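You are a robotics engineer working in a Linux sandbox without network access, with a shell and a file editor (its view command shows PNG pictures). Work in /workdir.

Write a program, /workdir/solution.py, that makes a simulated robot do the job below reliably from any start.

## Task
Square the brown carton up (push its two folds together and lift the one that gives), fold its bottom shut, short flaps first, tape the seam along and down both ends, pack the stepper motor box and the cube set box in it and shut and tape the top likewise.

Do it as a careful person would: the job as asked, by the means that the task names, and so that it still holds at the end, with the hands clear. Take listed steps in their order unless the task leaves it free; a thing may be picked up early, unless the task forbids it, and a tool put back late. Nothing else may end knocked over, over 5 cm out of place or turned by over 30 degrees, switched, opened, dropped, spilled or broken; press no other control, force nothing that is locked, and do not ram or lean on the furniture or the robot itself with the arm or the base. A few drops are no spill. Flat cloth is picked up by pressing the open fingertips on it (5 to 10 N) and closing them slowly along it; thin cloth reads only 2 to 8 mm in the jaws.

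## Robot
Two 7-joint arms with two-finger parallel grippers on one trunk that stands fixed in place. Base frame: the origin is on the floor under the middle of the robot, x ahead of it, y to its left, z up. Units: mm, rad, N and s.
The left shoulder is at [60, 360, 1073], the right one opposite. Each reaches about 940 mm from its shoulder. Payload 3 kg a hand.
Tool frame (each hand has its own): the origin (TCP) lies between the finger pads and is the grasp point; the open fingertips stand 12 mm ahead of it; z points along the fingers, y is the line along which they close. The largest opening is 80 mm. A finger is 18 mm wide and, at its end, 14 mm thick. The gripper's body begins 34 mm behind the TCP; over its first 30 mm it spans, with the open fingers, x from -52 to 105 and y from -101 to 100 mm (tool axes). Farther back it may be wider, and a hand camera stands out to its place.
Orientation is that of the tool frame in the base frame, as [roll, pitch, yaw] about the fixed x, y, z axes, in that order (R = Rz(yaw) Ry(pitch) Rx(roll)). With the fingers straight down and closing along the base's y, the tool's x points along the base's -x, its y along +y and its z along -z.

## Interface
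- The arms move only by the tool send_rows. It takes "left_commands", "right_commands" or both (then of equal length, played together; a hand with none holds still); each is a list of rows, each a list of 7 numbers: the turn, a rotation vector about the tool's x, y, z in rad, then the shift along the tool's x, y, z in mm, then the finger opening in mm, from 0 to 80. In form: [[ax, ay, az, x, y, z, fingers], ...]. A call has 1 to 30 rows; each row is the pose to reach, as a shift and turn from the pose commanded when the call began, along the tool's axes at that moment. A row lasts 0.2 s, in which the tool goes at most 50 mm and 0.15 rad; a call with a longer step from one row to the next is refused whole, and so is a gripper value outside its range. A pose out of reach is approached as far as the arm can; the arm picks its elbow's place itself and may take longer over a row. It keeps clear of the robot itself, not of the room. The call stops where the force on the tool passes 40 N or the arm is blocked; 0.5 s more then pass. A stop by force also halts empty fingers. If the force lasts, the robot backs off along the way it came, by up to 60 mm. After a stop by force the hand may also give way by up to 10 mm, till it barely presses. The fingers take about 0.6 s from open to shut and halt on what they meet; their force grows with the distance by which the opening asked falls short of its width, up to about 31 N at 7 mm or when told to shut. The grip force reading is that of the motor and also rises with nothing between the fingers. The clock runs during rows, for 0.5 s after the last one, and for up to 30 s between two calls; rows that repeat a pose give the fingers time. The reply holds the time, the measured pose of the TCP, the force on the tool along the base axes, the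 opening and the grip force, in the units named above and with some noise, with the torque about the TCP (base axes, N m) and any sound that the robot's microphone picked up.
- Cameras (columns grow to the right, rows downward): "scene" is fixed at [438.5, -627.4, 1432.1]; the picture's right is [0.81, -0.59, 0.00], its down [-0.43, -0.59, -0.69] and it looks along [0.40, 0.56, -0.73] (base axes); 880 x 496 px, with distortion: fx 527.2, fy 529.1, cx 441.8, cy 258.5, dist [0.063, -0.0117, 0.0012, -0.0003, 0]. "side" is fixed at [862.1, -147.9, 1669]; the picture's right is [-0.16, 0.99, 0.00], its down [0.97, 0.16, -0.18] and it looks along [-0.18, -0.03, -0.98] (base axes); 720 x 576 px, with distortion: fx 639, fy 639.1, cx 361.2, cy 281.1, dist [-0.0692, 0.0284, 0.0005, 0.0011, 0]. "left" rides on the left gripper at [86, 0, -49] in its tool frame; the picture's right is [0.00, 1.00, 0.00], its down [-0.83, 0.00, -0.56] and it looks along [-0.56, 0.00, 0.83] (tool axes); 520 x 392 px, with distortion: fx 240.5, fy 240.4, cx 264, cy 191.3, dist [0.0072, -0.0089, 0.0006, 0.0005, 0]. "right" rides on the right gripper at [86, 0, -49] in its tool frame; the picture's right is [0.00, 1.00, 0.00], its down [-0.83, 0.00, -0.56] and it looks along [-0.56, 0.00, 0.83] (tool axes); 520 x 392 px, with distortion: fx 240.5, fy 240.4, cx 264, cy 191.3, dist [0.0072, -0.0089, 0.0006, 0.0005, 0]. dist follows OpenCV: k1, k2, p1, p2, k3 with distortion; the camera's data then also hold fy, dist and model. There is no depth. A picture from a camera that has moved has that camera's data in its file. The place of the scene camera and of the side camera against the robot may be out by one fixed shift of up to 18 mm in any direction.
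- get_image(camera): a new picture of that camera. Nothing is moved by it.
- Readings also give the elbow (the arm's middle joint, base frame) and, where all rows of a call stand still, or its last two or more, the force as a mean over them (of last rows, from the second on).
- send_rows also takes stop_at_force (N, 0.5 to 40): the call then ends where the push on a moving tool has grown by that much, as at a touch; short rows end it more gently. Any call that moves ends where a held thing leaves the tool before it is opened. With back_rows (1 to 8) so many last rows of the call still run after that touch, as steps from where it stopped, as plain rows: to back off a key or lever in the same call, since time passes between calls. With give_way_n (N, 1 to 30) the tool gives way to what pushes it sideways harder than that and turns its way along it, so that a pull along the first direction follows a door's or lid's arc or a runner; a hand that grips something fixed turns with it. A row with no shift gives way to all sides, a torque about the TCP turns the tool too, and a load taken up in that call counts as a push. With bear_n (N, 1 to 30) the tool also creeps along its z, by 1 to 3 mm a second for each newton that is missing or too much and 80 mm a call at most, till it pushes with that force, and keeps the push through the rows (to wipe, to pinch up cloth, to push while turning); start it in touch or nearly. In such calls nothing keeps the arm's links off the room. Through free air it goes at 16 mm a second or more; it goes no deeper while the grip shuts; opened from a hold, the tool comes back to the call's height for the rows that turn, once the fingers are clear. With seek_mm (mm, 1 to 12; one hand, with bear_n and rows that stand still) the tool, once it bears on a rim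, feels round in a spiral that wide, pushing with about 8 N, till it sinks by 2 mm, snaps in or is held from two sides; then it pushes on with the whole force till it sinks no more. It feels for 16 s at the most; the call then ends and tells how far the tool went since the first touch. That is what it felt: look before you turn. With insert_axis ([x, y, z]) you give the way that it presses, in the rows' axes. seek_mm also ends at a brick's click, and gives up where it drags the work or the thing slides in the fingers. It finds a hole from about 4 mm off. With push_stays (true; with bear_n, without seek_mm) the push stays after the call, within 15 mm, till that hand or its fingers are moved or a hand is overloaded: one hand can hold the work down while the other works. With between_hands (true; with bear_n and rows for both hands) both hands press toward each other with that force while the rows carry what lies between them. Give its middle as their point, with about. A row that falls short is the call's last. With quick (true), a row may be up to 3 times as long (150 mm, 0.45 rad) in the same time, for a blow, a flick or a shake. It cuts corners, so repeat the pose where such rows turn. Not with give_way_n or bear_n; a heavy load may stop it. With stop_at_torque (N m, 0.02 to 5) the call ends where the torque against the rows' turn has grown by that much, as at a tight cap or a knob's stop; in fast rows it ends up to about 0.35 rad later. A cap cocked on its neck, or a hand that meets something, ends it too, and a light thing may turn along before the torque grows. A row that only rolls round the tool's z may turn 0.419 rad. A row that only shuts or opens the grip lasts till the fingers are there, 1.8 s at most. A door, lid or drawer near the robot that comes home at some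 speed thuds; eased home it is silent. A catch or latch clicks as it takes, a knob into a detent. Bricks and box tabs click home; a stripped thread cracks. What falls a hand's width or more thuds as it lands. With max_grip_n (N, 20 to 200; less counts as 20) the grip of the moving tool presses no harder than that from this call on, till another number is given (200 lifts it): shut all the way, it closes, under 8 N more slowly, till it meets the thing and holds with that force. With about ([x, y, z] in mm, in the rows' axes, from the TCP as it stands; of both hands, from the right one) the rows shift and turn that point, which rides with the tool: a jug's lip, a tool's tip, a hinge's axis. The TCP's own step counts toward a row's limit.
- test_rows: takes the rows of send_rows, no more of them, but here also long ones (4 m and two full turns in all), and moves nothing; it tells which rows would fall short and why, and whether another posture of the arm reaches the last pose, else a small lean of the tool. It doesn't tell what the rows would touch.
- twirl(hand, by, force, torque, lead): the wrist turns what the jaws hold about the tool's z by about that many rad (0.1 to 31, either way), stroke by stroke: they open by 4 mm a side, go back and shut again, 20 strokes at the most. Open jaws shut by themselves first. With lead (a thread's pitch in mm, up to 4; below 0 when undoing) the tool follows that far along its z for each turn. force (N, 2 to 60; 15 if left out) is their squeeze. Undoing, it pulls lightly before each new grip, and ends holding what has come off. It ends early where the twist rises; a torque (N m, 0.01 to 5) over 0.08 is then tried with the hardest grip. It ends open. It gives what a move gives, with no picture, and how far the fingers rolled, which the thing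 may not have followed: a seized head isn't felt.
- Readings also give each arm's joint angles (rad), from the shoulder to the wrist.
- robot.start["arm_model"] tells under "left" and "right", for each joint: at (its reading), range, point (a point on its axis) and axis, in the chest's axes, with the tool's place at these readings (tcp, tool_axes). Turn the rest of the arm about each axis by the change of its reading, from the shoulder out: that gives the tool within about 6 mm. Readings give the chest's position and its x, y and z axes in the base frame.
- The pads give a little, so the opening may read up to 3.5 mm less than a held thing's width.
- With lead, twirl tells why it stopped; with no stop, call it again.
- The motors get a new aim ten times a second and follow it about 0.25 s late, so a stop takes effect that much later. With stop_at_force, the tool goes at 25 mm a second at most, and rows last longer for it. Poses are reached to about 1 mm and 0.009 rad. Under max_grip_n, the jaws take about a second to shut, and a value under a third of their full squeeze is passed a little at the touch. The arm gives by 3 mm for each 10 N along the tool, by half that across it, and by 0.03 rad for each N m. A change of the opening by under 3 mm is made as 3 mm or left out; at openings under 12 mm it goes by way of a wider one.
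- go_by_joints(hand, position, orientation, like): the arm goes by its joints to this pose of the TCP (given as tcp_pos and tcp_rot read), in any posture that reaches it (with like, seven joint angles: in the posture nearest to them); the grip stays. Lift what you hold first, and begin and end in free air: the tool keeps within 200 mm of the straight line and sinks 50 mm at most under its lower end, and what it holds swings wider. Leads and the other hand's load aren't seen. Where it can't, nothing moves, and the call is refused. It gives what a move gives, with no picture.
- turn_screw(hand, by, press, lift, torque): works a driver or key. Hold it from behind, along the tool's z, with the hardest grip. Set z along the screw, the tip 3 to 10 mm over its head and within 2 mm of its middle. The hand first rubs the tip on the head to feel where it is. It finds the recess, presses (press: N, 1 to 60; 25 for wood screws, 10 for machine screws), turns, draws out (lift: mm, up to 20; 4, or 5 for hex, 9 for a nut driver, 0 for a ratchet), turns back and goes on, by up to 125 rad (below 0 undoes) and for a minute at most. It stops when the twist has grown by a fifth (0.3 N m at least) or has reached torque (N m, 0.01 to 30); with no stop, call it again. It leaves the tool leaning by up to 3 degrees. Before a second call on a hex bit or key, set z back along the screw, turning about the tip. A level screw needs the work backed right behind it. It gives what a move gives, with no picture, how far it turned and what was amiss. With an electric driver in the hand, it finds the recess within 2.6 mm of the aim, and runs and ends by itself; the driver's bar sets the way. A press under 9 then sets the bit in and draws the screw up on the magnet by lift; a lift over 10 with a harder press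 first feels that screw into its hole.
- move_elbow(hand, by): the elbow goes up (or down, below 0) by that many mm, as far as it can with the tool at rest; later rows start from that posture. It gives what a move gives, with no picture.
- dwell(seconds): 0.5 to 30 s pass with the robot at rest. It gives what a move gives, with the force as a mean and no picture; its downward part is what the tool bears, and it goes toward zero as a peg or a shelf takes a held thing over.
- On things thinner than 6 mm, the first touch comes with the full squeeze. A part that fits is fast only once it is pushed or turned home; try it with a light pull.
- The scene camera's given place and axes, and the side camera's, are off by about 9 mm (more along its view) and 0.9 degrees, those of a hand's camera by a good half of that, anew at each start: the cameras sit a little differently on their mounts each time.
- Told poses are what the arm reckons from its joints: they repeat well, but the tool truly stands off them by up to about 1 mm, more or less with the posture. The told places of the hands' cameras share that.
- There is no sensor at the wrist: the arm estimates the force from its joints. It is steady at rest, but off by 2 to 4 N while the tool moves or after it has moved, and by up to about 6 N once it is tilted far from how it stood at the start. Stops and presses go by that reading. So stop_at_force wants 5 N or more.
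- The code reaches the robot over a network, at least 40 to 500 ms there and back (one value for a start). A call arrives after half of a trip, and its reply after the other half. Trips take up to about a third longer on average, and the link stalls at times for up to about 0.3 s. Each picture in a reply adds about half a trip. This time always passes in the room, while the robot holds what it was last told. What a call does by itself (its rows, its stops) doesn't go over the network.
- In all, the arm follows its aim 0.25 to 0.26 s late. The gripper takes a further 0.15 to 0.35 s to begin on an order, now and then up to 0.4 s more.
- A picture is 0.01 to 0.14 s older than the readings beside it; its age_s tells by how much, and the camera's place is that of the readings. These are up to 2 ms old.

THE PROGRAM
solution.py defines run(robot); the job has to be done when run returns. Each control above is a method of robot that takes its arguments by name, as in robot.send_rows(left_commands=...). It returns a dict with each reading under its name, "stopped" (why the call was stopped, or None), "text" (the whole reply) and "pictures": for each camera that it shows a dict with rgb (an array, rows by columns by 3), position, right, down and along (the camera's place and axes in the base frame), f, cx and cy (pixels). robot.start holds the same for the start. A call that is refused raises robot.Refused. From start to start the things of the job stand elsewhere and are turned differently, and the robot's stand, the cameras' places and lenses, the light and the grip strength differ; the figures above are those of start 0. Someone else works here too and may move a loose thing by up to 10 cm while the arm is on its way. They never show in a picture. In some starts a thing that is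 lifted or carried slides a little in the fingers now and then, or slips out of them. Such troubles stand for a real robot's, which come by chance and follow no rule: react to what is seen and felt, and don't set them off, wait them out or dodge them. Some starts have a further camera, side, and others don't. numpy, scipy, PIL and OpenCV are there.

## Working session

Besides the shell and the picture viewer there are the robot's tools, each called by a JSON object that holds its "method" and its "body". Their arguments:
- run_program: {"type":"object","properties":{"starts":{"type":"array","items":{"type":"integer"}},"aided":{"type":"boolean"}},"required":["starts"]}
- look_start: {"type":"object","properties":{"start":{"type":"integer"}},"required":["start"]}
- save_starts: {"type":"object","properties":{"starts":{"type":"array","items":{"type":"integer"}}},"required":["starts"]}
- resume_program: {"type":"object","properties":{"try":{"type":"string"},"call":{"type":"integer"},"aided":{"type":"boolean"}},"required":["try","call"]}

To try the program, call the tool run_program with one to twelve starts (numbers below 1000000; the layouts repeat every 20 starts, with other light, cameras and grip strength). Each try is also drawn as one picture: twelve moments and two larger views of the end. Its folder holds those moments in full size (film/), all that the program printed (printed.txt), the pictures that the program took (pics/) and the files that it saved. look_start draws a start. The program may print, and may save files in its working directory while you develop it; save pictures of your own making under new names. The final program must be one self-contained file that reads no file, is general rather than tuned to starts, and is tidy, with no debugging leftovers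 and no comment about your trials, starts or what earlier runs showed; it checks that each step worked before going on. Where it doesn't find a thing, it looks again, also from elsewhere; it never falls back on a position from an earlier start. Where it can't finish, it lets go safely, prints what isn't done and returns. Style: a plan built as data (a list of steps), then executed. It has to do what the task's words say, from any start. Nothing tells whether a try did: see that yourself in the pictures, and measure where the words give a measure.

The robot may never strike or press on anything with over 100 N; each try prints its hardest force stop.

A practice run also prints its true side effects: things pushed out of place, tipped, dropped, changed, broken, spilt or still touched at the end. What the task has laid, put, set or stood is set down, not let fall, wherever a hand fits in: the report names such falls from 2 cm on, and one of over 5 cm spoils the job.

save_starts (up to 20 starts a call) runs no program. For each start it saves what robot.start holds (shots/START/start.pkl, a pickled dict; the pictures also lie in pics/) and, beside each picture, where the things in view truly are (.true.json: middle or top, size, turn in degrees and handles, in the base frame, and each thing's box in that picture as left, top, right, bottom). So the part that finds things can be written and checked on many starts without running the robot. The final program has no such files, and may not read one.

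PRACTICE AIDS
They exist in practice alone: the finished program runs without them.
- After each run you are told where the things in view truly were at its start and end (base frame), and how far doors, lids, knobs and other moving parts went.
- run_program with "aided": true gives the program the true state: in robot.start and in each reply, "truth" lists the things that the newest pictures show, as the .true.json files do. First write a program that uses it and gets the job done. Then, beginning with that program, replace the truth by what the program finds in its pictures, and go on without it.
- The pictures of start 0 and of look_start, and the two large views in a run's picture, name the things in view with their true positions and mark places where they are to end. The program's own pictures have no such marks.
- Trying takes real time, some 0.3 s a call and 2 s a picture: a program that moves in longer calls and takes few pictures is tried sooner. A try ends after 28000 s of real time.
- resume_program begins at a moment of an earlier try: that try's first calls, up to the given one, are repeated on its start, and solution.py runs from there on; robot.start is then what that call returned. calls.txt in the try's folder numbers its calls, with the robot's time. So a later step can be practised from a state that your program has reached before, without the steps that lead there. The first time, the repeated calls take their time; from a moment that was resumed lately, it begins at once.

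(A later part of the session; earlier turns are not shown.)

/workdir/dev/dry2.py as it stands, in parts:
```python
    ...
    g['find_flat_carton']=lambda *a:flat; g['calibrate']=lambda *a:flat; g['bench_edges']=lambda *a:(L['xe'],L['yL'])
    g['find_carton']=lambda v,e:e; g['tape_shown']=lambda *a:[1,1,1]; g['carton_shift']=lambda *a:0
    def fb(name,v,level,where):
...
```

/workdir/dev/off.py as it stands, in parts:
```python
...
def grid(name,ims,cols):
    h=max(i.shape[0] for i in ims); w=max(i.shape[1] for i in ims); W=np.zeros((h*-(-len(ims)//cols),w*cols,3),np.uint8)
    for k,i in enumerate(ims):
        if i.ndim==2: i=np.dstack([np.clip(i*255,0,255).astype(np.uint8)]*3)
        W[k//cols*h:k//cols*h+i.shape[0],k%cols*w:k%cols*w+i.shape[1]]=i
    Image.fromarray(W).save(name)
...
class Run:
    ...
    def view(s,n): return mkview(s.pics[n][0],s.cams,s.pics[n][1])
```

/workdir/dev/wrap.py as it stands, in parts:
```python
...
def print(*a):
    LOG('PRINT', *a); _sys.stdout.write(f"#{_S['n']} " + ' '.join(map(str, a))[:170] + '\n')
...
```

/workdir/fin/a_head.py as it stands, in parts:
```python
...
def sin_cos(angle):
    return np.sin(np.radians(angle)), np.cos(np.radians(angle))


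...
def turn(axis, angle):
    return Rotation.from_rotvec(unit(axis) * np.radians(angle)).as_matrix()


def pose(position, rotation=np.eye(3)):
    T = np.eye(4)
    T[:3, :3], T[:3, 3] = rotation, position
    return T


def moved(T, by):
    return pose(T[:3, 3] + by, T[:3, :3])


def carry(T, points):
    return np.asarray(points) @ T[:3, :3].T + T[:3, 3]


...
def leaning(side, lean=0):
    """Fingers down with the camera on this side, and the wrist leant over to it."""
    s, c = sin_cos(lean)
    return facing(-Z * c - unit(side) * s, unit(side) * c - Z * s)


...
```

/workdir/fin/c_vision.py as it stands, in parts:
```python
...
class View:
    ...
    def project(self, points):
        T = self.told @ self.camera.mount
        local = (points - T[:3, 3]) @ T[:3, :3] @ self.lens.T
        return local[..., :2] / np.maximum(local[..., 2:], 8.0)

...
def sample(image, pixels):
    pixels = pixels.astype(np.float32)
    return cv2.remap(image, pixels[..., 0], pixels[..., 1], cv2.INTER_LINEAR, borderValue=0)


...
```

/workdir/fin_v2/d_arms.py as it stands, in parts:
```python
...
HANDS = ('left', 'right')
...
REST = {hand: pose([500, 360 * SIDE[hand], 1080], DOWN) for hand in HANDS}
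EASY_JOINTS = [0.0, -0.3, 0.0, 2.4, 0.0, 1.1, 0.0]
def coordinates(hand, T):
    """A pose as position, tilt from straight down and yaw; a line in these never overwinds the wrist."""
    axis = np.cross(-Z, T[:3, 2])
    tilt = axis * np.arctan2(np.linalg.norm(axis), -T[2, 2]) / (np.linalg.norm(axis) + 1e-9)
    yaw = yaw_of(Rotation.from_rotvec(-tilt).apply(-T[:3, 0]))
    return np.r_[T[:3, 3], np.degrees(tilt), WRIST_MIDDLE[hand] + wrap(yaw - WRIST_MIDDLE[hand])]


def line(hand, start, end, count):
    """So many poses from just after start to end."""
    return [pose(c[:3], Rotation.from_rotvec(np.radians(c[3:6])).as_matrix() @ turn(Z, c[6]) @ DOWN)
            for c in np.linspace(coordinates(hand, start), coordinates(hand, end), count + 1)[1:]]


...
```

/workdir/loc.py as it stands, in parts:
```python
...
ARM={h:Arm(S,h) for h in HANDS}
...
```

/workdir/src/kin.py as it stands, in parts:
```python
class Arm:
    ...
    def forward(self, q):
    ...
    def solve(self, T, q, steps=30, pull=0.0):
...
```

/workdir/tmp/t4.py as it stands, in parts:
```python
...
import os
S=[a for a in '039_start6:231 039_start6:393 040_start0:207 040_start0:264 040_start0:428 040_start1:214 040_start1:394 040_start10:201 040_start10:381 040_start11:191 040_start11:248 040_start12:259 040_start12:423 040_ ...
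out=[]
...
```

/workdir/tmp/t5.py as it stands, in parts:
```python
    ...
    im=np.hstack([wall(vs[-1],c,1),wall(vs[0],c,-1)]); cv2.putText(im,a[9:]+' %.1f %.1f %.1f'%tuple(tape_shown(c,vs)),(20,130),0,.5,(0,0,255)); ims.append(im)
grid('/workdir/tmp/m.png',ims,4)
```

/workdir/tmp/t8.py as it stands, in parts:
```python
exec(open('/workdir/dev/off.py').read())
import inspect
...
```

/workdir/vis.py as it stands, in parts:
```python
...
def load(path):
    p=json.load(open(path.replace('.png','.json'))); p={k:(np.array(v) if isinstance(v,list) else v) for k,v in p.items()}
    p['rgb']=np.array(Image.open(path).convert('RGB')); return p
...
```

```bash
cd /workdir && sed -i "s/g\['carton_shift'\]=lambda \*a:0/g['carton_shift']=g['overlap']=lambda *a:0/" dev/dry2.py; (time python dev/dry2.py 15 4 > tmp/o1.txt 2>&1 &  DROOP=7 python dev/dry2.py 5 7 > tmp/o2.txt 2>&1; wait); cat tmp/o1.txt tmp/o2.txt | grep -v "joints\|  take " | cut -c1-220; for d in 800,-480,180,180 700,-400,70,180 650,-380,-100,0; do DROP=$d python dev/dry2.py 5 4| grep -v "joints"; done
```

```text
=== layout 15
roll_carton turn_over   #222  {} (168, 'fin', 'fin') l m0.06 [709.  27. 859.] [ 0.1  0.8  0.3  1.7  1.8  0.7 -3.6] r m0.34 [ 660. -167.  859.] [ 0.3  0.5 -0.1  2.1  2.1  0.7 -3.3]
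roll_carton turn_over   #223  {} (132, 'fin', 'fin') l m0.06 [704.  10. 859.] [ 0.2  0.8  0.2  1.7  1.8  0.7 -3.6] r m0.35 [ 665. -150.  859.] [ 0.4  0.5 -0.1  2.1  2.1  0.7 -3.3]
roll_carton turn_over   #224  {} (132, 'fin', 'fin') l m0.07 [704.  10. 871.] [ 0.2  0.7  0.2  1.7  1.8  0.7 -3.6] r m0.38 [ 665. -150.  871.] [ 0.4  0.5 -0.2  2.1  2.1  0.7 -3.2]
travel come_to_carton roll_carton turn_over   #233  {} (162, 'cam', 'cam') l m0.00 [682. 104. 854.] [ 0.8  0.7 -0.6  2.   2.3  1.1 -3.6] r m0.00 [ 661. -191.  854.] [ 0.4  0.5 -0.3  2.2  2.2  1.  -3.6]
roll_carton turn_over   #236  {} (168, 'fin', 'fin') l m0.00 [679.  57. 844.] [ 0.9  0.8 -0.6  2.   2.4  1.1 -3.6] r m0.00 [ 665. -143.  844.] [ 0.5  0.6 -0.3  2.1  2.3  0.9 -3.6]
roll_carton turn_over   #237  {} (132, 'fin', 'fin') l m0.00 [677.  39. 844.] [ 0.9  0.8 -0.6  2.   2.4  1.1 -3.6] r m0.00 [ 666. -125.  844.] [ 0.6  0.6 -0.4  2.1  2.3  0.9 -3.6]
roll_carton turn_over   #238  {} (132, 'fin', 'fin') l m0.00 [677.  39. 856.] [ 0.9  0.7 -0.6  2.   2.4  1.  -3.6] r m0.03 [ 666. -125.  856.] [ 0.7  0.6 -0.4  2.1  2.3  0.9 -3.6]
roll_carton turn_over   #239  {} (132, 'fin', 'fin') l m0.07 [705.  10. 823.] [ 0.1  1.3  0.3  0.9  0.6  1.5 -1.5] r m0.13 [ 666. -150.  823.] [ 0.   0.8  0.1  1.7  1.1  1.2 -1.6]
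roll_carton turn_over   #240  {} (132, 'fin', 'fin') l m0.04 [705.  10. 811.] [ 0.1  1.3  0.3  0.8  0.6  1.5 -1.5] r m0.87 [ 666. -150.  811.] [ 0.   0.8  0.1  1.7  1.1  1.2 -1.6]
roll_carton turn_over   #241  {} (138, 'fin', 'fin') l m0.04 [708.  20. 811.] [ 0.1  1.3  0.3  0.8  0.6  1.5 -1.5] r m0.88 [ 663. -161.  811.] [-0.   0.8  0.1  1.7  1.   1.2 -1.6]
roll_carton turn_over   #242  {} (199, 'fin', 'fin') l m0.03 [719.  64. 811.] [ 0.1  1.3  0.3  0.8  0.6  1.5 -1.5] r m0.91 [ 652. -204.  811.] [-0.1  0.8  0.1  1.7  1.   1.2 -1.7]
The carton is packed, shut and taped.
calls 366
=== layout 4
take_box take_box shift_box <genexpr>   #30  {} (385, 'l7', 'hand') l m0.00 [893. 152. 776.] [ 0.5  1.4 -0.5  0.8 -0.4  0.6 -1.7]
jaws take_box take_box shift_box   #31  {} (404, 'l7', 'hand') l m0.00 [893. 152. 776.] [ 0.5  1.4 -0.5  0.8 -0.4  0.6 -1.7]
carry_box shift_box <genexpr> stow_boxes   #32  {} (396, 'l7', 'hand') l m0.04 [681. 350. 796.] [ 0.1  1.1 -0.1  1.   0.1  1.8 -0.1]
roll_carton turn_over   #214  {} (168, 'fin', 'fin') l m0.07 [714.  27. 859.] [ 0.1  0.8  0.3  1.7  1.8  0.7 -3.6] r m0.35 [ 665. -167.  859.] [ 0.3  0.5 -0.1  2.1  2.1  0.6 -3.3]
roll_carton turn_over   #215  {} (132, 'fin', 'fin') l m0.07 [709.  10. 859.] [ 0.2  0.8  0.3  1.7  1.8  0.7 -3.6] r m0.35 [ 670. -150.  859.] [ 0.4  0.5 -0.1  2.1  2.1  0.6 -3.3]
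roll_carton turn_over   #216  {} (132, 'fin', 'fin') l m0.07 [709.  10. 871.] [ 0.2  0.7  0.2  1.7  1.8  0.7 -3.6] r m0.38 [ 670. -150.  871.] [ 0.4  0.5 -0.2  2.1  2.1  0.6 -3.2]
travel come_to_carton roll_carton turn_over   #225  {} (162, 'cam', 'cam') l m0.00 [687. 104. 854.] [ 0.8  0.7 -0.6  2.   2.3  1.1 -3.6] r m0.00 [ 666. -191.  854.] [ 0.4  0.5 -0.3  2.1  2.2  1.  -3.6]
roll_carton turn_over   #228  {} (168, 'fin', 'fin') l m0.00 [684.  57. 844.] [ 0.9  0.8 -0.6  2.   2.4  1.1 -3.6] r m0.00 [ 670. -143.  844.] [ 0.5  0.6 -0.3  2.1  2.3  0.9 -3.6]
roll_carton turn_over   #229  {} (132, 'fin', 'fin') l m0.00 [682.  39. 844.] [ 0.9  0.8 -0.5  1.9  2.4  1.  -3.6] r m0.00 [ 671. -125.  844.] [ 0.6  0.6 -0.3  2.1  2.3  0.9 -3.6]
roll_carton turn_over   #230  {} (132, 'fin', 'fin') l m0.00 [682.  39. 856.] [ 0.9  0.7 -0.5  1.9  2.4  1.  -3.6] r m0.03 [ 671. -125.  856.] [ 0.6  0.6 -0.4  2.1  2.3  0.9 -3.6]
roll_carton turn_over   #231  {} (132, 'fin', 'fin') l m0.00 [710.  10. 823.] [ 0.1  1.3  0.3  0.8  0.6  1.5 -1.5] r m0.13 [ 671. -150.  823.] [ 0.   0.8  0.1  1.7  1.1  1.2 -1.6]
roll_carton turn_over   #232  {} (132, 'fin', 'fin') l m0.00 [710.  10. 811.] [ 0.1  1.3  0.5  0.8  0.5  1.5 -1.4] r m0.85 [ 671. -150.  811.] [-0.   0.8  0.1  1.6  1.   1.2 -1.6]
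roll_carton turn_over   #233  {} (138, 'fin', 'fin') l m0.00 [713.  20. 811.] [ 0.1  1.3  0.4  0.8  0.5  1.5 -1.4] r m0.85 [ 668. -161.  811.] [-0.   0.8  0.1  1.7  1.   1.2 -1.6]
roll_carton turn_over   #234 BAD {'left': (1, 1)} (199, 'fin', 'fin') l m0.00 [724.  64. 811.] [-0.   1.3  0.5  0.8  0.3  1.5 -1.4] r m0.89 [ 657. -204.  811.] [-0.1  0.8  0.1  1.7  1.   1.2 -1.7]
travel look seek see_carton   #235  {} (244, 'fin', 'fin') l m0.03 [ 724.   64. 1019.] [ 0.   1.   0.3  0.8  0.6  1.7 -1.3] r m0.95 [ 657. -204. 1025.] [-0.2  0.4  0.2  1.8  1.   1.4 -1.4]
The carton is packed, shut and taped.
calls 358
=== layout 5
go run_tape tape   #177  {} (110, 'fore', 'fin') r m0.02 [381.   6. 956.] [ 0.6  0.   0.1  2.8  2.8  1.3 -1.5]
go press run_tape tape   #178  {} (214, 'hand', 'fin') r m0.02 [382.   6. 936.] [ 0.6  0.1  0.1  2.8  2.8  1.3 -1.5]
go press run_tape tape   #179  {} (200, 'hand', 'fin') r m0.04 [397.   2. 892.] [ 0.4  0.3  0.2  2.7  2.8  1.4 -1.5]
roll_carton turn_over   #212  {} (168, 'fin', 'fin') l m0.06 [709.  27. 859.] [ 0.1  0.8  0.3  1.7  1.8  0.7 -3.6] r m0.34 [ 660. -167.  859.] [ 0.3  0.5 -0.1  2.1  2.1  0.7 -3.3]
roll_carton turn_over   #213  {} (132, 'fin', 'fin') l m0.06 [704.  10. 859.] [ 0.2  0.8  0.2  1.7  1.8  0.7 -3.6] r m0.35 [ 665. -150.  859.] [ 0.4  0.5 -0.1  2.1  2.1  0.7 -3.3]
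roll_carton turn_over   #214  {} (132, 'fin', 'fin') l m0.07 [704.  10. 871.] [ 0.2  0.7  0.2  1.7  1.8  0.7 -3.6] r m0.38 [ 665. -150.  871.] [ 0.4  0.5 -0.2  2.1  2.1  0.7 -3.2]
travel come_to_carton roll_carton turn_over   #223  {} (162, 'cam', 'cam') l m0.00 [682. 104. 854.] [ 0.8  0.7 -0.6  2.   2.3  1.1 -3.6] r m0.00 [ 661. -191.  854.] [ 0.4  0.5 -0.3  2.2  2.2  1.  -3.6]
roll_carton turn_over   #226  {} (168, 'fin', 'fin') l m0.00 [679.  57. 844.] [ 0.9  0.8 -0.6  2.   2.4  1.1 -3.6] r m0.00 [ 665. -143.  844.] [ 0.5  0.6 -0.3  2.1  2.3  0.9 -3.6]
roll_carton turn_over   #227  {} (132, 'fin', 'fin') l m0.00 [677.  39. 844.] [ 0.9  0.8 -0.6  2.   2.4  1.1 -3.6] r m0.00 [ 666. -125.  844.] [ 0.6  0.6 -0.4  2.1  2.3  0.9 -3.6]
roll_carton turn_over   #228  {} (132, 'fin', 'fin') l m0.00 [677.  39. 856.] [ 0.9  0.7 -0.6  2.   2.4  1.  -3.6] r m0.03 [ 666. -125.  856.] [ 0.7  0.6 -0.4  2.1  2.3  0.9 -3.6]
roll_carton turn_over   #229  {} (132, 'fin', 'fin') l m0.07 [705.  10. 823.] [ 0.1  1.3  0.3  0.9  0.6  1.5 -1.5] r m0.13 [ 666. -150.  823.] [ 0.   0.8  0.1  1.7  1.1  1.2 -1.6]
roll_carton turn_over   #230  {} (132, 'fin', 'fin') l m0.04 [705.  10. 811.] [ 0.1  1.3  0.3  0.8  0.6  1.5 -1.5] r m0.87 [ 666. -150.  811.] [ 0.   0.8  0.1  1.7  1.1  1.2 -1.6]
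roll_carton turn_over   #231  {} (138, 'fin', 'fin') l m0.04 [708.  20. 811.] [ 0.1  1.3  0.3  0.8  0.6  1.5 -1.5] r m0.88 [ 663. -161.  811.] [-0.   0.8  0.1  1.7  1.   1.2 -1.6]
roll_carton turn_over   #232  {} (199, 'fin', 'fin') l m0.03 [719.  64. 811.] [ 0.1  1.3  0.3  0.8  0.6  1.5 -1.5] r m0.91 [ 652. -204.  811.] [-0.1  0.8  0.1  1.7  1.   1.2 -1.7]
go run_tape tape   #327  {} (110, 'fore', 'fin') r m0.05 [381.   6. 887.] [ 0.5  0.3  0.2  2.8  2.8  1.5 -1.6]
go press run_tape tape   #328  {} (214, 'hand', 'fin') r m0.07 [382.   6. 867.] [ 0.5  0.4  0.2  2.7  2.8  1.5 -1.6]
The carton is packed, shut and taped.
calls 356
=== layout 7
go run_tape tape   #177  {} (111, 'fore', 'fin') r m0.04 [391.   6. 956.] [ 0.6  0.   0.1  2.8  2.8  1.3 -1.4]
go press run_tape tape   #178  {} (214, 'hand', 'fin') r m0.05 [392.   6. 936.] [ 0.6  0.1  0.1  2.8  2.8  1.3 -1.5]
go press run_tape tape   #179  {} (200, 'hand', 'fin') r m0.06 [407.   2. 892.] [ 0.4  0.3  0.2  2.7  2.7  1.4 -1.5]
roll_carton turn_over   #212  {} (168, 'fin', 'fin') l m0.08 [719.  27. 859.] [ 0.1  0.8  0.3  1.7  1.8  0.7 -3.6] r m0.36 [ 670. -167.  859.] [ 0.3  0.5 -0.   2.1  2.1  0.6 -3.3]
roll_carton turn_over   #213  {} (132, 'fin', 'fin') l m0.08 [714.  10. 859.] [ 0.1  0.8  0.3  1.7  1.8  0.7 -3.6] r m0.36 [ 675. -150.  859.] [ 0.4  0.5 -0.1  2.   2.1  0.6 -3.3]
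travel come_to_carton roll_carton turn_over   #223  {} (162, 'cam', 'cam') l m0.00 [692. 104. 854.] [ 0.8  0.7 -0.6  2.   2.3  1.1 -3.6] r m0.00 [ 671. -191.  854.] [ 0.4  0.5 -0.2  2.1  2.1  0.9 -3.6]
roll_carton turn_over   #226  {} (168, 'fin', 'fin') l m0.00 [689.  57. 844.] [ 0.8  0.8 -0.5  1.9  2.4  1.1 -3.6] r m0.00 [ 675. -143.  844.] [ 0.5  0.6 -0.3  2.1  2.2  0.9 -3.6]
roll_carton turn_over   #227  {} (132, 'fin', 'fin') l m0.00 [687.  39. 844.] [ 0.8  0.8 -0.5  1.9  2.4  1.  -3.6] r m0.00 [ 676. -125.  844.] [ 0.6  0.6 -0.3  2.1  2.3  0.9 -3.6]
roll_carton turn_over   #228  {} (132, 'fin', 'fin') l m0.00 [687.  39. 856.] [ 0.9  0.7 -0.5  1.9  2.4  1.  -3.6] r m0.03 [ 676. -125.  856.] [ 0.6  0.6 -0.4  2.1  2.3  0.9 -3.6]
roll_carton turn_over   #229 BAD {'left': (26, 28)} (132, 'fin', 'fin') l m0.00 [715.  10. 823.] [ 0.   1.4  0.6  0.8  0.3  1.4 -1.4] r m0.14 [ 676. -150.  823.] [ 0.   0.8  0.1  1.6  1.1  1.2 -1.6]
roll_carton turn_over   #230 BAD {'left': (0, 5)} (132, 'fin', 'fin') l m0.00 [715.  10. 811.] [-0.   1.4  0.7  0.8  0.2  1.4 -1.4] r m0.83 [ 676. -150.  811.] [-0.   0.8  0.1  1.6  1.   1.2 -1.6]
roll_carton turn_over   #231 BAD {'left': (0, 3)} (138, 'fin', 'fin') l m0.00 [718.  20. 811.] [-0.   1.4  0.7  0.8  0.2  1.4 -1.4] r m0.83 [ 673. -161.  811.] [-0.   0.8  0.1  1.6  1.   1.2 -1.6]
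roll_carton turn_over   #232 BAD {'left': (0, 1)} (199, 'fin', 'fin') l m0.00 [729.  64. 811.] [-0.1  1.4  0.7  0.8  0.2  1.5 -1.4] r m0.87 [ 662. -204.  811.] [-0.1  0.8  0.1  1.7  1.   1.2 -1.7]
travel look seek see_carton   #233 BAD {'left': (0, 0)} (244, 'fin', 'fin') l m0.00 [ 729.   64. 1019.] [-0.   1.1  0.5  0.8  0.4  1.7 -1.3] r m0.93 [ 662. -204. 1025.] [-0.2  0.4  0.2  1.8  0.9  1.4 -1.4]
go run_tape tape   #327  {} (111, 'fore', 'fin') r m0.07 [391.   6. 887.] [ 0.5  0.3  0.2  2.7  2.8  1.4 -1.6]
The carton is packed, shut and taped.
calls 356
=== layout 5
Trouble (r): the right hand cannot take the tape gun.
Not done: r.
calls 34
=== layout 4
Trouble (r): the right hand cannot take the tape gun.
Not done: r.
calls 34
=== layout 5
Trouble (r): the right hand cannot turn the tape gun over.
Not done: r.
calls 48
=== layout 4
Trouble (r): the right hand cannot turn the tape gun over.
Not done: r.
calls 48
=== layout 5
The carton is packed, shut and taped.
calls 47
=== layout 4
The carton is packed, shut and taped.
calls 47
real	0m16.366s
user	0m16.091s
sys	0m0.036s
```

```bash
cd /workdir
sed -n 1,200p dry.py | cut -c1-220; cat src/kin.py | cut -c1-200
```

```text
"""kinematic dry run: python dry.py [runs/X call]"""
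import sys,pickle,json,os
exec(open('/workdir/loc.py').read())
def segd(a,b,c,d):
    s=np.linspace(0,1,12); A=a+s[:,None]*(b-a); B=c+s[:,None]*(d-c)
    return np.linalg.norm(A[:,None]-B[None],axis=2).min()
def caps(h,q):
    T,P,A=ARM[h].forward(q); z=T[:3,2]; p=T[:3,3]; y=T[:3,1]; x=T[:3,0]
    return {'up':(P[1],P[3],65),'fore':(P[3],P[5],58),'wr':(P[5],p-210*z,52),'l7':(p-230*z,p-130*z,46),'hand':(p-68*z-72*y,p-68*z+72*y,32),'cam':(p-65*z-35*x,p-65*z+88*x,20),'fin':(p-30*z,p,16)}
def armgap(ql,qr):
    L,R=caps('left',ql),caps('right',qr)
    return min((round(float(segd(a[0],a[1],b[0],b[1])-a[2]-b[2])),i,j) for i,a in L.items() for j,b in R.items())
class Fake:
    class Refused(Exception): pass
    def __init__(s,start,verbose=False):
        s.q={h:np.array(start[h+'_joint angles']) for h in HANDS}; s.o={h:start[h+'_opening'] for h in HANDS}
        s.T={h:pose(start[h+'_tcp_pos'],Rot.from_euler('xyz',start[h+'_tcp_rot']).as_matrix()) for h in HANDS}
        s.start={**S,**start}; s.n=0; s.verbose=verbose; s.fake=True
    def rep(s):
        r={'stopped':None,'text':'','pictures':{}}
        for h in HANDS: r.update({h+'_tcp_pos':s.T[h][:3,3].tolist(),h+'_tcp_rot':Rot.from_matrix(s.T[h][:3,:3]).as_euler('xyz').tolist(),h+'_contact_force':[0,0,0],h+'_wrist_torque':[0,0,0],h+'_opening':s.o[h],h+'_grasp
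        return r
    def send_rows(s,left_commands=None,right_commands=None,**kw):
        s.n+=1; C={h:c for h,c in zip(HANDS,(left_commands,right_commands)) if c}; T0=dict(s.T); bad={}; g=(999,); m={h:9 for h in C}
        for i in range(len(next(iter(C.values())))):
            for h,c in C.items():
                r=c[i]; T=T0[h]@pose(r[3:6],Rot.from_rotvec(r[:3]).as_matrix()); d,a=gap(T,s.T[h])
                if d>50.01 or a>.1501: print('STEP',s.n,h,i,d,a)
                s.T[h]=T; s.o[h]=r[6]; q,ok=ARM[h].solve(T,s.q[h],pull=.3); s.q[h]=q
                lo,hi=ARM[h].range.T; mm=np.minimum(q-np.r_[lo[:3],.8,lo[4:]],hi-q); m[h]=min(m[h],mm.min())
                if not ok: bad.setdefault(h,[]).append(i)
            g=min(g,armgap(s.q['left'],s.q['right']))
        if bad or g[0]<25 or s.verbose or min(m.values())<.08: print(f'  #{s.n}','BAD' if bad else '',{h:(b[0],b[-1]) for h,b in bad.items()},g,*[f'{h[0]} m{m[h]:.2f} {s.T[h][:3,3].round()} {s.q[h].round(1)}' for h in C]
        return s.rep()
    def go_by_joints(s,hand,position,orientation,like=None):
        s.n+=1; T=pose(position,Rot.from_euler('xyz',orientation).as_matrix()); s.T[hand]=T
        s.q[hand],ok=ARM[hand].solve(T,s.q[hand] if like is None else like,steps=100,pull=.3); print('  joints',hand,ok,s.q[hand]); return s.rep()
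    def test_rows(s,**k): return {'text':'every row is in reach','stopped':None}
    def dwell(s,seconds): s.n+=1; return s.rep()
    def get_image(s,camera): s.n+=1; return {'stopped':None,'pictures':{camera:None},'truth':eval(os.environ.get('TRUTH','[]'))}
if __name__=='__main__':
    a=[x for x in sys.argv[1:] if x!='-v']
    st=S if not a else [r for r in json.load(open(a[0]+'/log.json')) if r['n']<=int(a[1])][-1] if len(a)>1 else pickle.load(open(a[0],'rb'))
    g={}; exec(open(os.environ.get('SOL','/workdir/solution.py')).read(),g); f=Fake(st,'-v' in sys.argv); g['run'](f); pickle.dump(f.rep(),open('tmp/end.pkl','wb'))
class Arm:
    """Kinematics of one arm, from the model that the robot gives."""

    def __init__(self, start, hand):
        m = start['arm_model'][hand]
        chest = np.array(start['chest position'])
        self.q0 = np.array(m['at']); self.range = np.array(m['range'])
        self.points = np.array(m['point']) + chest
        self.axes = np.array([unit(a) for a in m['axis']])
        self.tool = pose(np.array(m['tcp']) + chest, Rot.from_matrix(np.array(m['tool_axes']).T).as_matrix())
        self.K = np.array([np.cross(np.eye(3), a) for a in self.axes]); self.K2 = self.K @ self.K

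    def forward(self, q):
        d = (q - self.q0)[:, None, None]
        turns = np.eye(3) + np.sin(d) * self.K + (1 - np.cos(d)) * self.K2
        R, t = np.eye(3), np.zeros(3); P, A = np.empty((7, 3)), np.empty((7, 3))
        for i in range(7):
            P[i], A[i] = R @ self.points[i] + t, R @ self.axes[i]
            R = R @ turns[i]; t = P[i] - R @ self.points[i]
        return pose(t, R) @ self.tool, P, A

    def solve(self, T, q, steps=30, pull=0.0):
        q = np.array(q, float); lo, hi = self.range.T.copy(); lo[3] = 0.8
        for _ in range(steps):
            F, P, A = self.forward(q)
            e = np.r_[(T[:3, 3] - F[:3, 3]) / 300, Rot.from_matrix(T[:3, :3] @ F[:3, :3].T).as_rotvec()]
            if np.abs(e).max() < 1e-3: break
            J = np.vstack([np.cross(A, F[:3, 3] - P).T / 300, A.T])
            free = np.ones(7)
            for _ in range(3):
                Jf = J * free; Ji = Jf.T @ np.linalg.inv(Jf @ Jf.T + 1e-3 * np.eye(6))
                dq = Ji @ e
                if pull: dq += pull * free * ((np.eye(7) - Ji @ Jf) @ ((((lo + hi) / 2 - q) / (hi - lo) * 2) ** 3 - .25 * q * [0, 0, 1, 0, .3, 0, 0]))
                stuck = ((q <= lo + 1e-6) & (dq < 0)) | ((q >= hi - 1e-6) & (dq > 0))
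                if not stuck.any(): break
                free[stuck] = 0
            q = np.clip(q + dq * min(1, 0.3 / (np.abs(dq).max() + 1e-9)), lo, hi)
        return q, np.abs(e).max() < 5e-3
```

```bash
cd /workdir && cat loc.py | cut -c1-200 | head -20; python - <<'E'
exec(open('/workdir/loc.py').read())
for h in HANDS: print(ARM[h].range.T)
E
for s in 0 4 10; do awk '/STEP 9/{p=1} /STEP 10/{p=0} p' runs/040_start$s/log.txt | grep "roll_carton" | grep -v "pic\|test\|look" | cut -c1-190 | tail -7; echo; done
```

```text
import pickle
exec(open('/workdir/src/base0.py').read()); exec(open('/workdir/src/kin.py').read())
np.set_printoptions(precision=2,suppress=True,linewidth=160)
S=pickle.load(open('/workdir/shots/15/start.pkl','rb'))
ARM={h:Arm(S,h) for h in HANDS}
def follow(h,Ts,q=None,pr=True,pull=.3):
    a=ARM[h]; q=a.q0 if q is None else q; cur=a.forward(q)[0]; allok=True
    for T in Ts:
        n=max(1,int(max(gap(cur,T)[0]/30,gap(cur,T)[1]/.1))); ok=True
        for i in range(n):
            q,o=a.solve(blend(cur,T,(i+1)/n),q,pull=pull); ok&=o
        cur=T; P=a.forward(q)[1]; allok&=ok
        if pr: print(h[0],'ok ' if ok else ('via' if o else 'BAD'),T[:3,3].round(),q,'elb',P[3].round(),'wr',P[4].round())
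    return q,allok
exec(open('/workdir/src/geo.py').read()); from vis import *
[[-2.86 -1.73 -2.86  0.1  -2.86 -0.58 -3.65]
 [ 2.86  1.73  2.86  3.04  2.86  3.12  2.08]]
[[-2.86 -1.73 -2.86  0.1  -2.86 -0.58 -3.65]
 [ 2.86  1.73  2.86  3.04  2.86  3.12  2.08]]
#283 721s  roll_carton turn_over l[680,58,847] e[-0.4,-0.4,-0.2] F[-1,1,-3] o27.8 T[-0.38,-0.03,0] r[665,-141,848] e[-0.1,0.2,0.3] F[-4,-1,-2] o27.5 T[-0.53,-0.29,-0.24] 
#284 723s  roll_carton turn_over l[680,47,847] e[0.9,6.2,-0.4] F[1,13,-1] o27.8 T[0.06,0.23,-0.41] r[667,-131,848] e[0.8,-7.3,0.6] F[-2,-14,-1] o28.1 T[-0.09,-0.24,-0.28] 
#285 725s  roll_carton turn_over l[680,46,857] e[0.8,5.5,-2.1] F[1,11,-5] o28.4 T[0.16,0.08,-0.42] r[667,-131,860] e[0.6,-7.3,0.7] F[-1,-13,0] o28.1 T[-0.19,-0.1,-0.15] 
#286 732s  roll_carton turn_over l[708,15,824] e[2.2,5.8,0.5] F[0,12,2] o28.1 T[0.02,-0.11,0.26] r[666,-157,822] e[0.8,-6.9,-1.3] F[-1,-13,-4] o27.8 T[-0.52,0.1,-0.17] 
#287 734s  roll_carton turn_over l[708,16,813] e[2.2,5.9,1.5] F[0,12,6] o28.4 T[0.09,-0.15,0.36] r[666,-157,812] e[0.4,-6.7,0.2] F[-2,-13,0] o27.5 T[-0.5,0.06,-0.04] 
#288 736s  roll_carton turn_over l[708,20,812] e[-0.3,-0.1,0.2] F[-3,-1,2] o27.8 T[0.06,-0.29,0.46] r[663,-160,811] e[0.2,0.5,0] F[-2,-2,-1] o27.5 T[-0.49,-0.05,0.01] 
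#289 737s  roll_carton turn_over l[718,63,811] e[-0.3,-0.6,-0.3] F[-1,-1,1] o27.8 T[0.04,-0.18,0.48] r[652,-204,811] e[-0.3,-0,-0.1] F[0,-1,-2] o27.5 T[-0.55,0.1,-0.12] 

#211 464s  roll_carton turn_over l[681,55,845] e[0.6,0.1,0.6] F[1,2,1] o27.7 T[-0.36,0.29,-0.25] r[665,-144,844] e[-0.1,0.3,-0.5] F[0,1,-2] o28.1 T[-0.06,0.19,-0.24] 
#212 466s  roll_carton turn_over l[680,43,844] e[1.5,6.1,0.1] F[-2,14,3] o27.7 T[-0.27,0.28,-0.03] r[668,-134,845] e[1.2,-6.8,0.7] F[0,-11,-3] o28.4 T[0.39,-0.07,-0.51] 
#213 467s  roll_carton turn_over l[680,44,855] e[0.9,6.4,-1.2] F[-0,12,-2] o28.1 T[-0.31,0.34,-0.08] r[669,-133,856] e[1.8,-6.3,-0.2] F[0,-11,-2] o28.4 T[0.19,-0.02,-0.3] 
#214 474s  roll_carton turn_over l[708,16,823] e[3.2,6.5,1.1] F[0,15,-0] o28.1 T[-0.62,-0.04,0.07] r[666,-156,821] e[0.6,-5.8,-0.6] F[-3,-10,-4] o28.1 
#215 475s  roll_carton turn_over l[708,16,811] e[3.1,6.6,1.4] F[0,14,-0] o28.1 T[-0.75,-0.03,-0.02] r[667,-156,811] e[1.5,-5.9,0.9] F[-3,-10,-0] o27.7 
#216 477s  roll_carton turn_over l[708,20,810] e[-0.2,-0.3,-0.1] F[-1,1,-1] o27.7 T[-0.62,-0.1,0.15] r[662,-161,809] e[-0.4,-0.1,-0.6] F[-2,1,-1] o28.1 T[-0.27,0.12,0.14] 
#217 478s  roll_carton turn_over l[719,64,811] e[-0.2,-0.1,0.7] F[-1,3,-2] o27.7 T[-0.68,0.01,-0.01] r[652,-203,810] e[-0.3,1.2,-0.4] F[-0,0,-0] o28.1 

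#220 552s  roll_carton turn_over l[681,57,845] e[-0.2,0.1,-0.2] F[2,1,-1] o27.7 T[-0.09,0.14,-0.32] r[664,-143,845] e[0.4,-0.5,-0.1] F[-0,0,1] o28.0 
#221 554s  roll_carton turn_over l[681,46,846] e[0.8,6.7,0.3] F[2,10,-2] o27.7 T[-0.12,0.06,-0.49] r[666,-130,846] e[1.1,-5.3,0.7] F[0,-11,1] o28.3 T[0.59,0.04,-0.05] 
#222 556s  roll_carton turn_over l[680,46,855] e[0.3,7,-1.8] F[1,8,-2] o28.0 T[0.13,0.13,-0.36] r[666,-130,858] e[1.7,-4.7,0.2] F[0,-10,-0] o28.3 T[0.45,0.04,0.01] 
#223 563s  roll_carton turn_over l[707,16,821] e[1.7,6.2,-0.5] F[0,11,5] o28.0 T[0.16,-0.13,-0.26] r[667,-156,821] e[1.4,-5.8,-0.5] F[0,-9,-3] o28.0 T[0.38,0.22,0.17] 
#224 565s  roll_carton turn_over l[708,16,811] e[2.4,6.1,1.4] F[2,12,8] o28.0 T[0.12,0.12,-0.27] r[667,-156,811] e[1.8,-5.7,1] F[1,-12,1] o28.0 T[0.28,0.34,0.26] 
#225 567s  roll_carton turn_over l[708,20,809] e[0.3,-0.4,-0.6] F[-2,-2,4] o27.7 T[0.32,-0.14,-0.07] r[663,-160,810] e[0.1,0.2,0.1] F[-0,-0,1] o28.0 
#226 568s  roll_carton turn_over l[719,64,809] e[0.1,0,-0.7] F[-0,-2,2] o27.7 T[0.08,0.06,-0.24] r[652,-204,810] e[0.3,0.5,0.1] F[0,1,-1] o28.0 
```

```bash
cd /workdir && cat > tmp/k1.py <<'E'
import glob
D={}; exec(open('/workdir/dry.py').read().split("if __name__")[0],D)
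exec(''.join(open(f).read() for f in sorted(glob.glob('/workdir/fin/*.py'))))
np.set_printoptions(precision=1,suppress=True,linewidth=160)
def run_way(h,Ts,q=None,cur=None,pr=True):
    a=D['ARM'][h]
    if q is None: q=a.solve(REST[h],np.array(EASY_JOINTS),steps=100,pull=.3)[0]; cur=REST[h]
    worst=9; lo,hi=a.range.T; lo=lo.copy(); lo[3]=.8
    for T in Ts:
        d=coordinates(h,T)-coordinates(h,cur); n=int(max(np.linalg.norm(d[:3])/30,(np.linalg.norm(d[3:6])+abs(d[6]))/7))+1; m=9
        for P in line(h,cur,T,n):
            q,ok=a.solve(P,q,pull=.3); mm=np.minimum(q-lo,hi-q); m=min(m,mm.min() if ok else -1)
        cur=T; worst=min(worst,m)
        if pr: print(coordinates(h,T).round(),'m%.2f'%m,q,a.forward(q)[1][5].round())
    return worst
E
cat > tmp/k2.py <<'E'
exec(open('/workdir/tmp/k1.py').read())
for x,y in ((610,-450),(680,-650)):
    gun=pose([x,y,769],turn(X,180))
    grip, length = pose([-134, -17, 0], turn(X, 180) @ leaning(X, -45)), 288
    place = pose([x,y,769]); nose = carry(place, [length - 134, -17, 0])
    down = [pose(nose + length * (sin_cos(slope)[0] * Z - sin_cos(slope)[1] * X), leaning(-X, lean))
            for slope, lean in ((70, 65), (55, 65), (40, 65), (25, 60), (12, 40), (3, 25), (0, 25))]
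    up = [moved(gun @ grip, 320 * Z), moved(down[0], 50 * Z)]
    run_way('right',[moved(gun@grip,150*Z),gun@grip]+up+down); print()
E
python tmp/k2.py
```

```text
[ 476. -433.  919.   -0.  -45.    0.  180.] m-1.00 [-1.8  0.1  1.5  3.  -0.2 -0.6 -3.3] [ 268. -424. 1018.]
[ 476. -433.  769.   -0.  -45.    0.  180.] m-1.00 [-1.1  0.6  0.6  2.8 -0.1 -0.6 -3.6] [ 312. -440.  926.]
[ 476. -433. 1089.   -0.  -45.    0.  180.] m-1.00 [-2.9  0.6  2.7  2.9  0.2 -0.1 -3.6] [ 282. -406. 1154.]
[ 665. -467. 1090.    0.  -65.    0.    0.] m-1.00 [-1.5  0.5  1.5  2.4  0.4 -0.6 -0.8] [ 453. -401. 1124.]
[ 665. -467. 1040.    0.  -65.    0.    0.] m-1.00 [-1.3  0.4  1.   2.5 -0.1 -0.6 -0.3] [ 440. -450. 1066.]
[ 599. -467. 1005.    0.  -65.    0.    0.] m-1.00 [-1.7  0.4  1.4  2.7 -0.1 -0.6 -0.4] [ 369. -447. 1052.]
[ 543. -467.  954.    0.  -65.    0.    0.] m-1.00 [-1.9  0.7  1.4  2.9 -0.2 -0.6 -0.7] [ 308. -445. 1023.]
[ 503. -467.  891.    0.  -60.    0.    0.] m-1.00 [-1.9  0.8  1.2  2.9 -0.2 -0.6 -0.8] [ 277. -455.  990.]
[ 482. -467.  829.    0.  -40.    0.    0.] m-1.00 [-1.2  0.4  0.8  2.9 -0.1 -0.6 -0.5] [ 296. -440.  968.]
[ 476. -467.  784.    0.  -25.    0.    0.] m-1.00 [-0.7  0.5  0.4  2.8  0.1 -0.5 -0.5] [ 317. -429.  938.]
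[ 476. -467.  769.    0.  -25.    0.    0.] m0.06 [-0.7  0.5  0.4  2.7  0.  -0.5 -0.4] [ 317. -429.  923.]

[ 546. -633.  919.   -0.  -45.    0.  180.] m0.00 [ 1.5 -0.5 -2.2  2.5 -0.8 -0.3 -3.3] [ 338. -622. 1004.]
[ 546. -633.  769.   -0.  -45.    0.  180.] m0.00 [ 1.9 -0.9 -2.6  2.4 -0.5 -0.5 -3.6] [ 345. -591.  861.]
[ 546. -633. 1089.   -0.  -45.    0.  180.] m0.00 [ 0.9 -0.9 -1.4  2.4 -1.1  0.4 -3. ] [ 338. -644. 1174.]
[ 735. -667. 1090.    0.  -65.    0.    0.] m0.41 [ 1.7 -0.8 -1.9  2.   0.4 -0.2 -1.1] [ 532. -588. 1143.]
[ 735. -667. 1040.    0.  -65.    0.    0.] m0.33 [ 1.7 -0.9 -1.9  2.   0.4 -0.2 -1.2] [ 536. -584. 1102.]
[ 669. -667. 1005.    0.  -65.    0.    0.] m0.23 [ 1.5 -1.  -1.8  2.2  0.4 -0.3 -1.4] [ 475. -580. 1079.]
[ 613. -667.  954.    0.  -65.    0.    0.] m0.15 [ 1.3 -1.2 -1.8  2.4  0.3 -0.4 -1.5] [ 424. -579. 1038.]
[ 573. -667.  891.    0.  -60.    0.    0.] m0.13 [ 1.3 -1.2 -1.9  2.4  0.3 -0.4 -1.6] [ 395. -579.  996.]
[ 552. -667.  829.    0.  -40.    0.    0.] m0.17 [ 1.6 -0.8 -2.1  2.3  0.7 -0.3 -1.6] [ 421. -579.  989.]
[ 546. -667.  784.    0.  -25.    0.    0.] m0.24 [ 2.1 -0.6 -2.6  2.3  0.4 -0.1 -1.1] [ 424. -588.  956.]
[ 546. -667.  769.    0.  -25.    0.    0.] m0.24 [ 2.1 -0.7 -2.6  2.3  0.4 -0.1 -1.1] [ 424. -588.  940.]
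```

```bash
cd /workdir && cat > tmp/k2.py <<'E'
exec(open('/workdir/tmp/k1.py').read())
for x in (700,730,760):
  for l0,leans in ((-45,(65,60,50,35,25,20,20)),(-35,(60,55,45,35,25,20,20))):
    out=[]
    for y in (-430,-500,-580,-680):
        gun=pose([x,y,769],turn(X,180))
        grip, length = pose([-134, -17, 0], turn(X, 180) @ leaning(X, l0)), 288
        place = pose([x,y,769]); nose = carry(place, [length - 134, -17, 0])
        down = [pose(nose + length * (sin_cos(slope)[0] * Z - sin_cos(slope)[1] * X), leaning(-X, lean))
                for slope, lean in zip((70,55,40,25,12,3,0),leans)]
        up = [moved(gun @ grip, 320 * Z+120*X), moved(down[0], 50 * Z)]
        out.append(run_way('right',[moved(gun@grip,150*Z),gun@grip]+up+down,pr=False))
    print(x,l0,np.array(out)*100)
E
python tmp/k2.py; python - <<'E'
import json
L=json.load(open('/workdir/dev/layouts.json'))
for k,v in L.items(): print(k,{a:(b if not isinstance(b,list) else [round(x) for x in b]) for a,b in v.items() if a not in 'SQ'})
E
```

```text
700 -45 [-100. -100. -100.    0.]
700 -35 [-100.  -100.     0.     0.4]
730 -45 [-100.  -100.  -100.     0.6]
730 -35 [-100.     0.     6.2    0.2]
760 -45 [-100. -100.    0.    5.]
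760 -35 [1.3 4.2 3.1 1.4]
0 {'C': [774, -180, -122], 'G': [845, -625, -9], 'xe': 582, 'yL': 290}
1 {'C': [758, -189, -104], 'G': [760, -540, 9], 'xe': 515, 'yL': 370}
2 {'C': [746, -30, 93], 'G': [330, -850, 39], 'xe': 330.0, 'yL': 430.0}
3 {'C': [709, -204, -66], 'G': [790, -570, 15], 'xe': 550.0, 'yL': 330.0}
4 {'C': [761, -119, -106], 'G': [820, -440, 3], 'xe': 600.0, 'yL': 405.0}
5 {'C': [723, -180, -98], 'G': [835, -645, -6], 'xe': 570, 'yL': 275}
6 {'C': [767, -137, -105], 'G': [805, -585, 3], 'xe': 595.0, 'yL': 350.0}
7 {'C': [757, -136, -91], 'G': [835, -545, 12], 'xe': 605.0, 'yL': 365.0}
8 {'C': [721, -157, 119], 'G': [770, -500, 15], 'xe': 550.0, 'yL': 385.0}
9 {'C': [684, -207, -76], 'G': [815, -500, 3], 'xe': 535.0, 'yL': 395.0}
10 {'C': [744, -113, -119], 'G': [815, -535, 9], 'xe': 540.0, 'yL': 335.0}
11 {'C': [728, -37, -101], 'G': [750, -430, 3], 'xe': 520.0, 'yL': 275.0}
12 {'C': [686, -72, -63], 'G': [810, -520, 0], 'xe': 540, 'yL': 280}
13 {'C': [782, -232, -112], 'G': [770, -630, 0], 'xe': 540, 'yL': 275}
14 {'C': [755, -320, -83], 'G': [840, -665, -9], 'xe': 555.0, 'yL': 285.0}
15 {'C': [693, -51, -97], 'G': [855, -495, 3], 'xe': 540.0, 'yL': 405.0}
16 {'C': [710, -251, -114], 'G': [815, -680, 3], 'xe': 550.0, 'yL': 290.0}
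17 {'C': [668, -116, -62], 'G': [810, -585, -12], 'xe': 550.0, 'yL': 350.0}
18 {'C': [707, -183, -89], 'G': [850, -570, 0], 'xe': 545, 'yL': 350}
19 {'C': [746, -254, -89], 'G': [745, -590, 3], 'xe': 545.0, 'yL': 375.0}
```

```bash
cd /workdir && cat > tmp/t9.py <<'E'
exec(open('/workdir/dev/off.py').read())
ims=[]
for s in ('040_start4','040_start5','040_start9'):
    r=Run(s); ns=[n for n in r.pics if n<36]+[n for n in r.pics if 140<n<200]
    xs,ys=np.arange(1150,350,-3.),np.arange(600,-1150,-3.)
    G=np.stack(np.broadcast_arrays(xs[:,None],ys[None],740.),-1); acc=[]
    for n in ns[:12]:
        v=r.view(n); p=v.project(G); ok=sample(v.usable,p)>.99; im=sample(v.rgb,p).astype(float); im[~ok]=np.nan; acc.append(im)
    im=np.nan_to_num(np.nanmedian(acc,0)).astype('u1').copy()
    for y in range(-1100,601,100): cv2.putText(im,str(y//100),(int((600-y)/3)-5,260),0,.35,(255,0,0)); cv2.line(im,(int((600-y)/3),240),(int((600-y)/3),248),(255,0,0))
    for x in range(400,1151,100): cv2.putText(im,str(x//100),(0,int((1150-x)/3)+3),0,.35,(255,0,0))
    ims.append(im)
grid('/workdir/tmp/m.png',ims,2)
E
python tmp/t9.py 2>/dev/null
```

```text
(no output)
```

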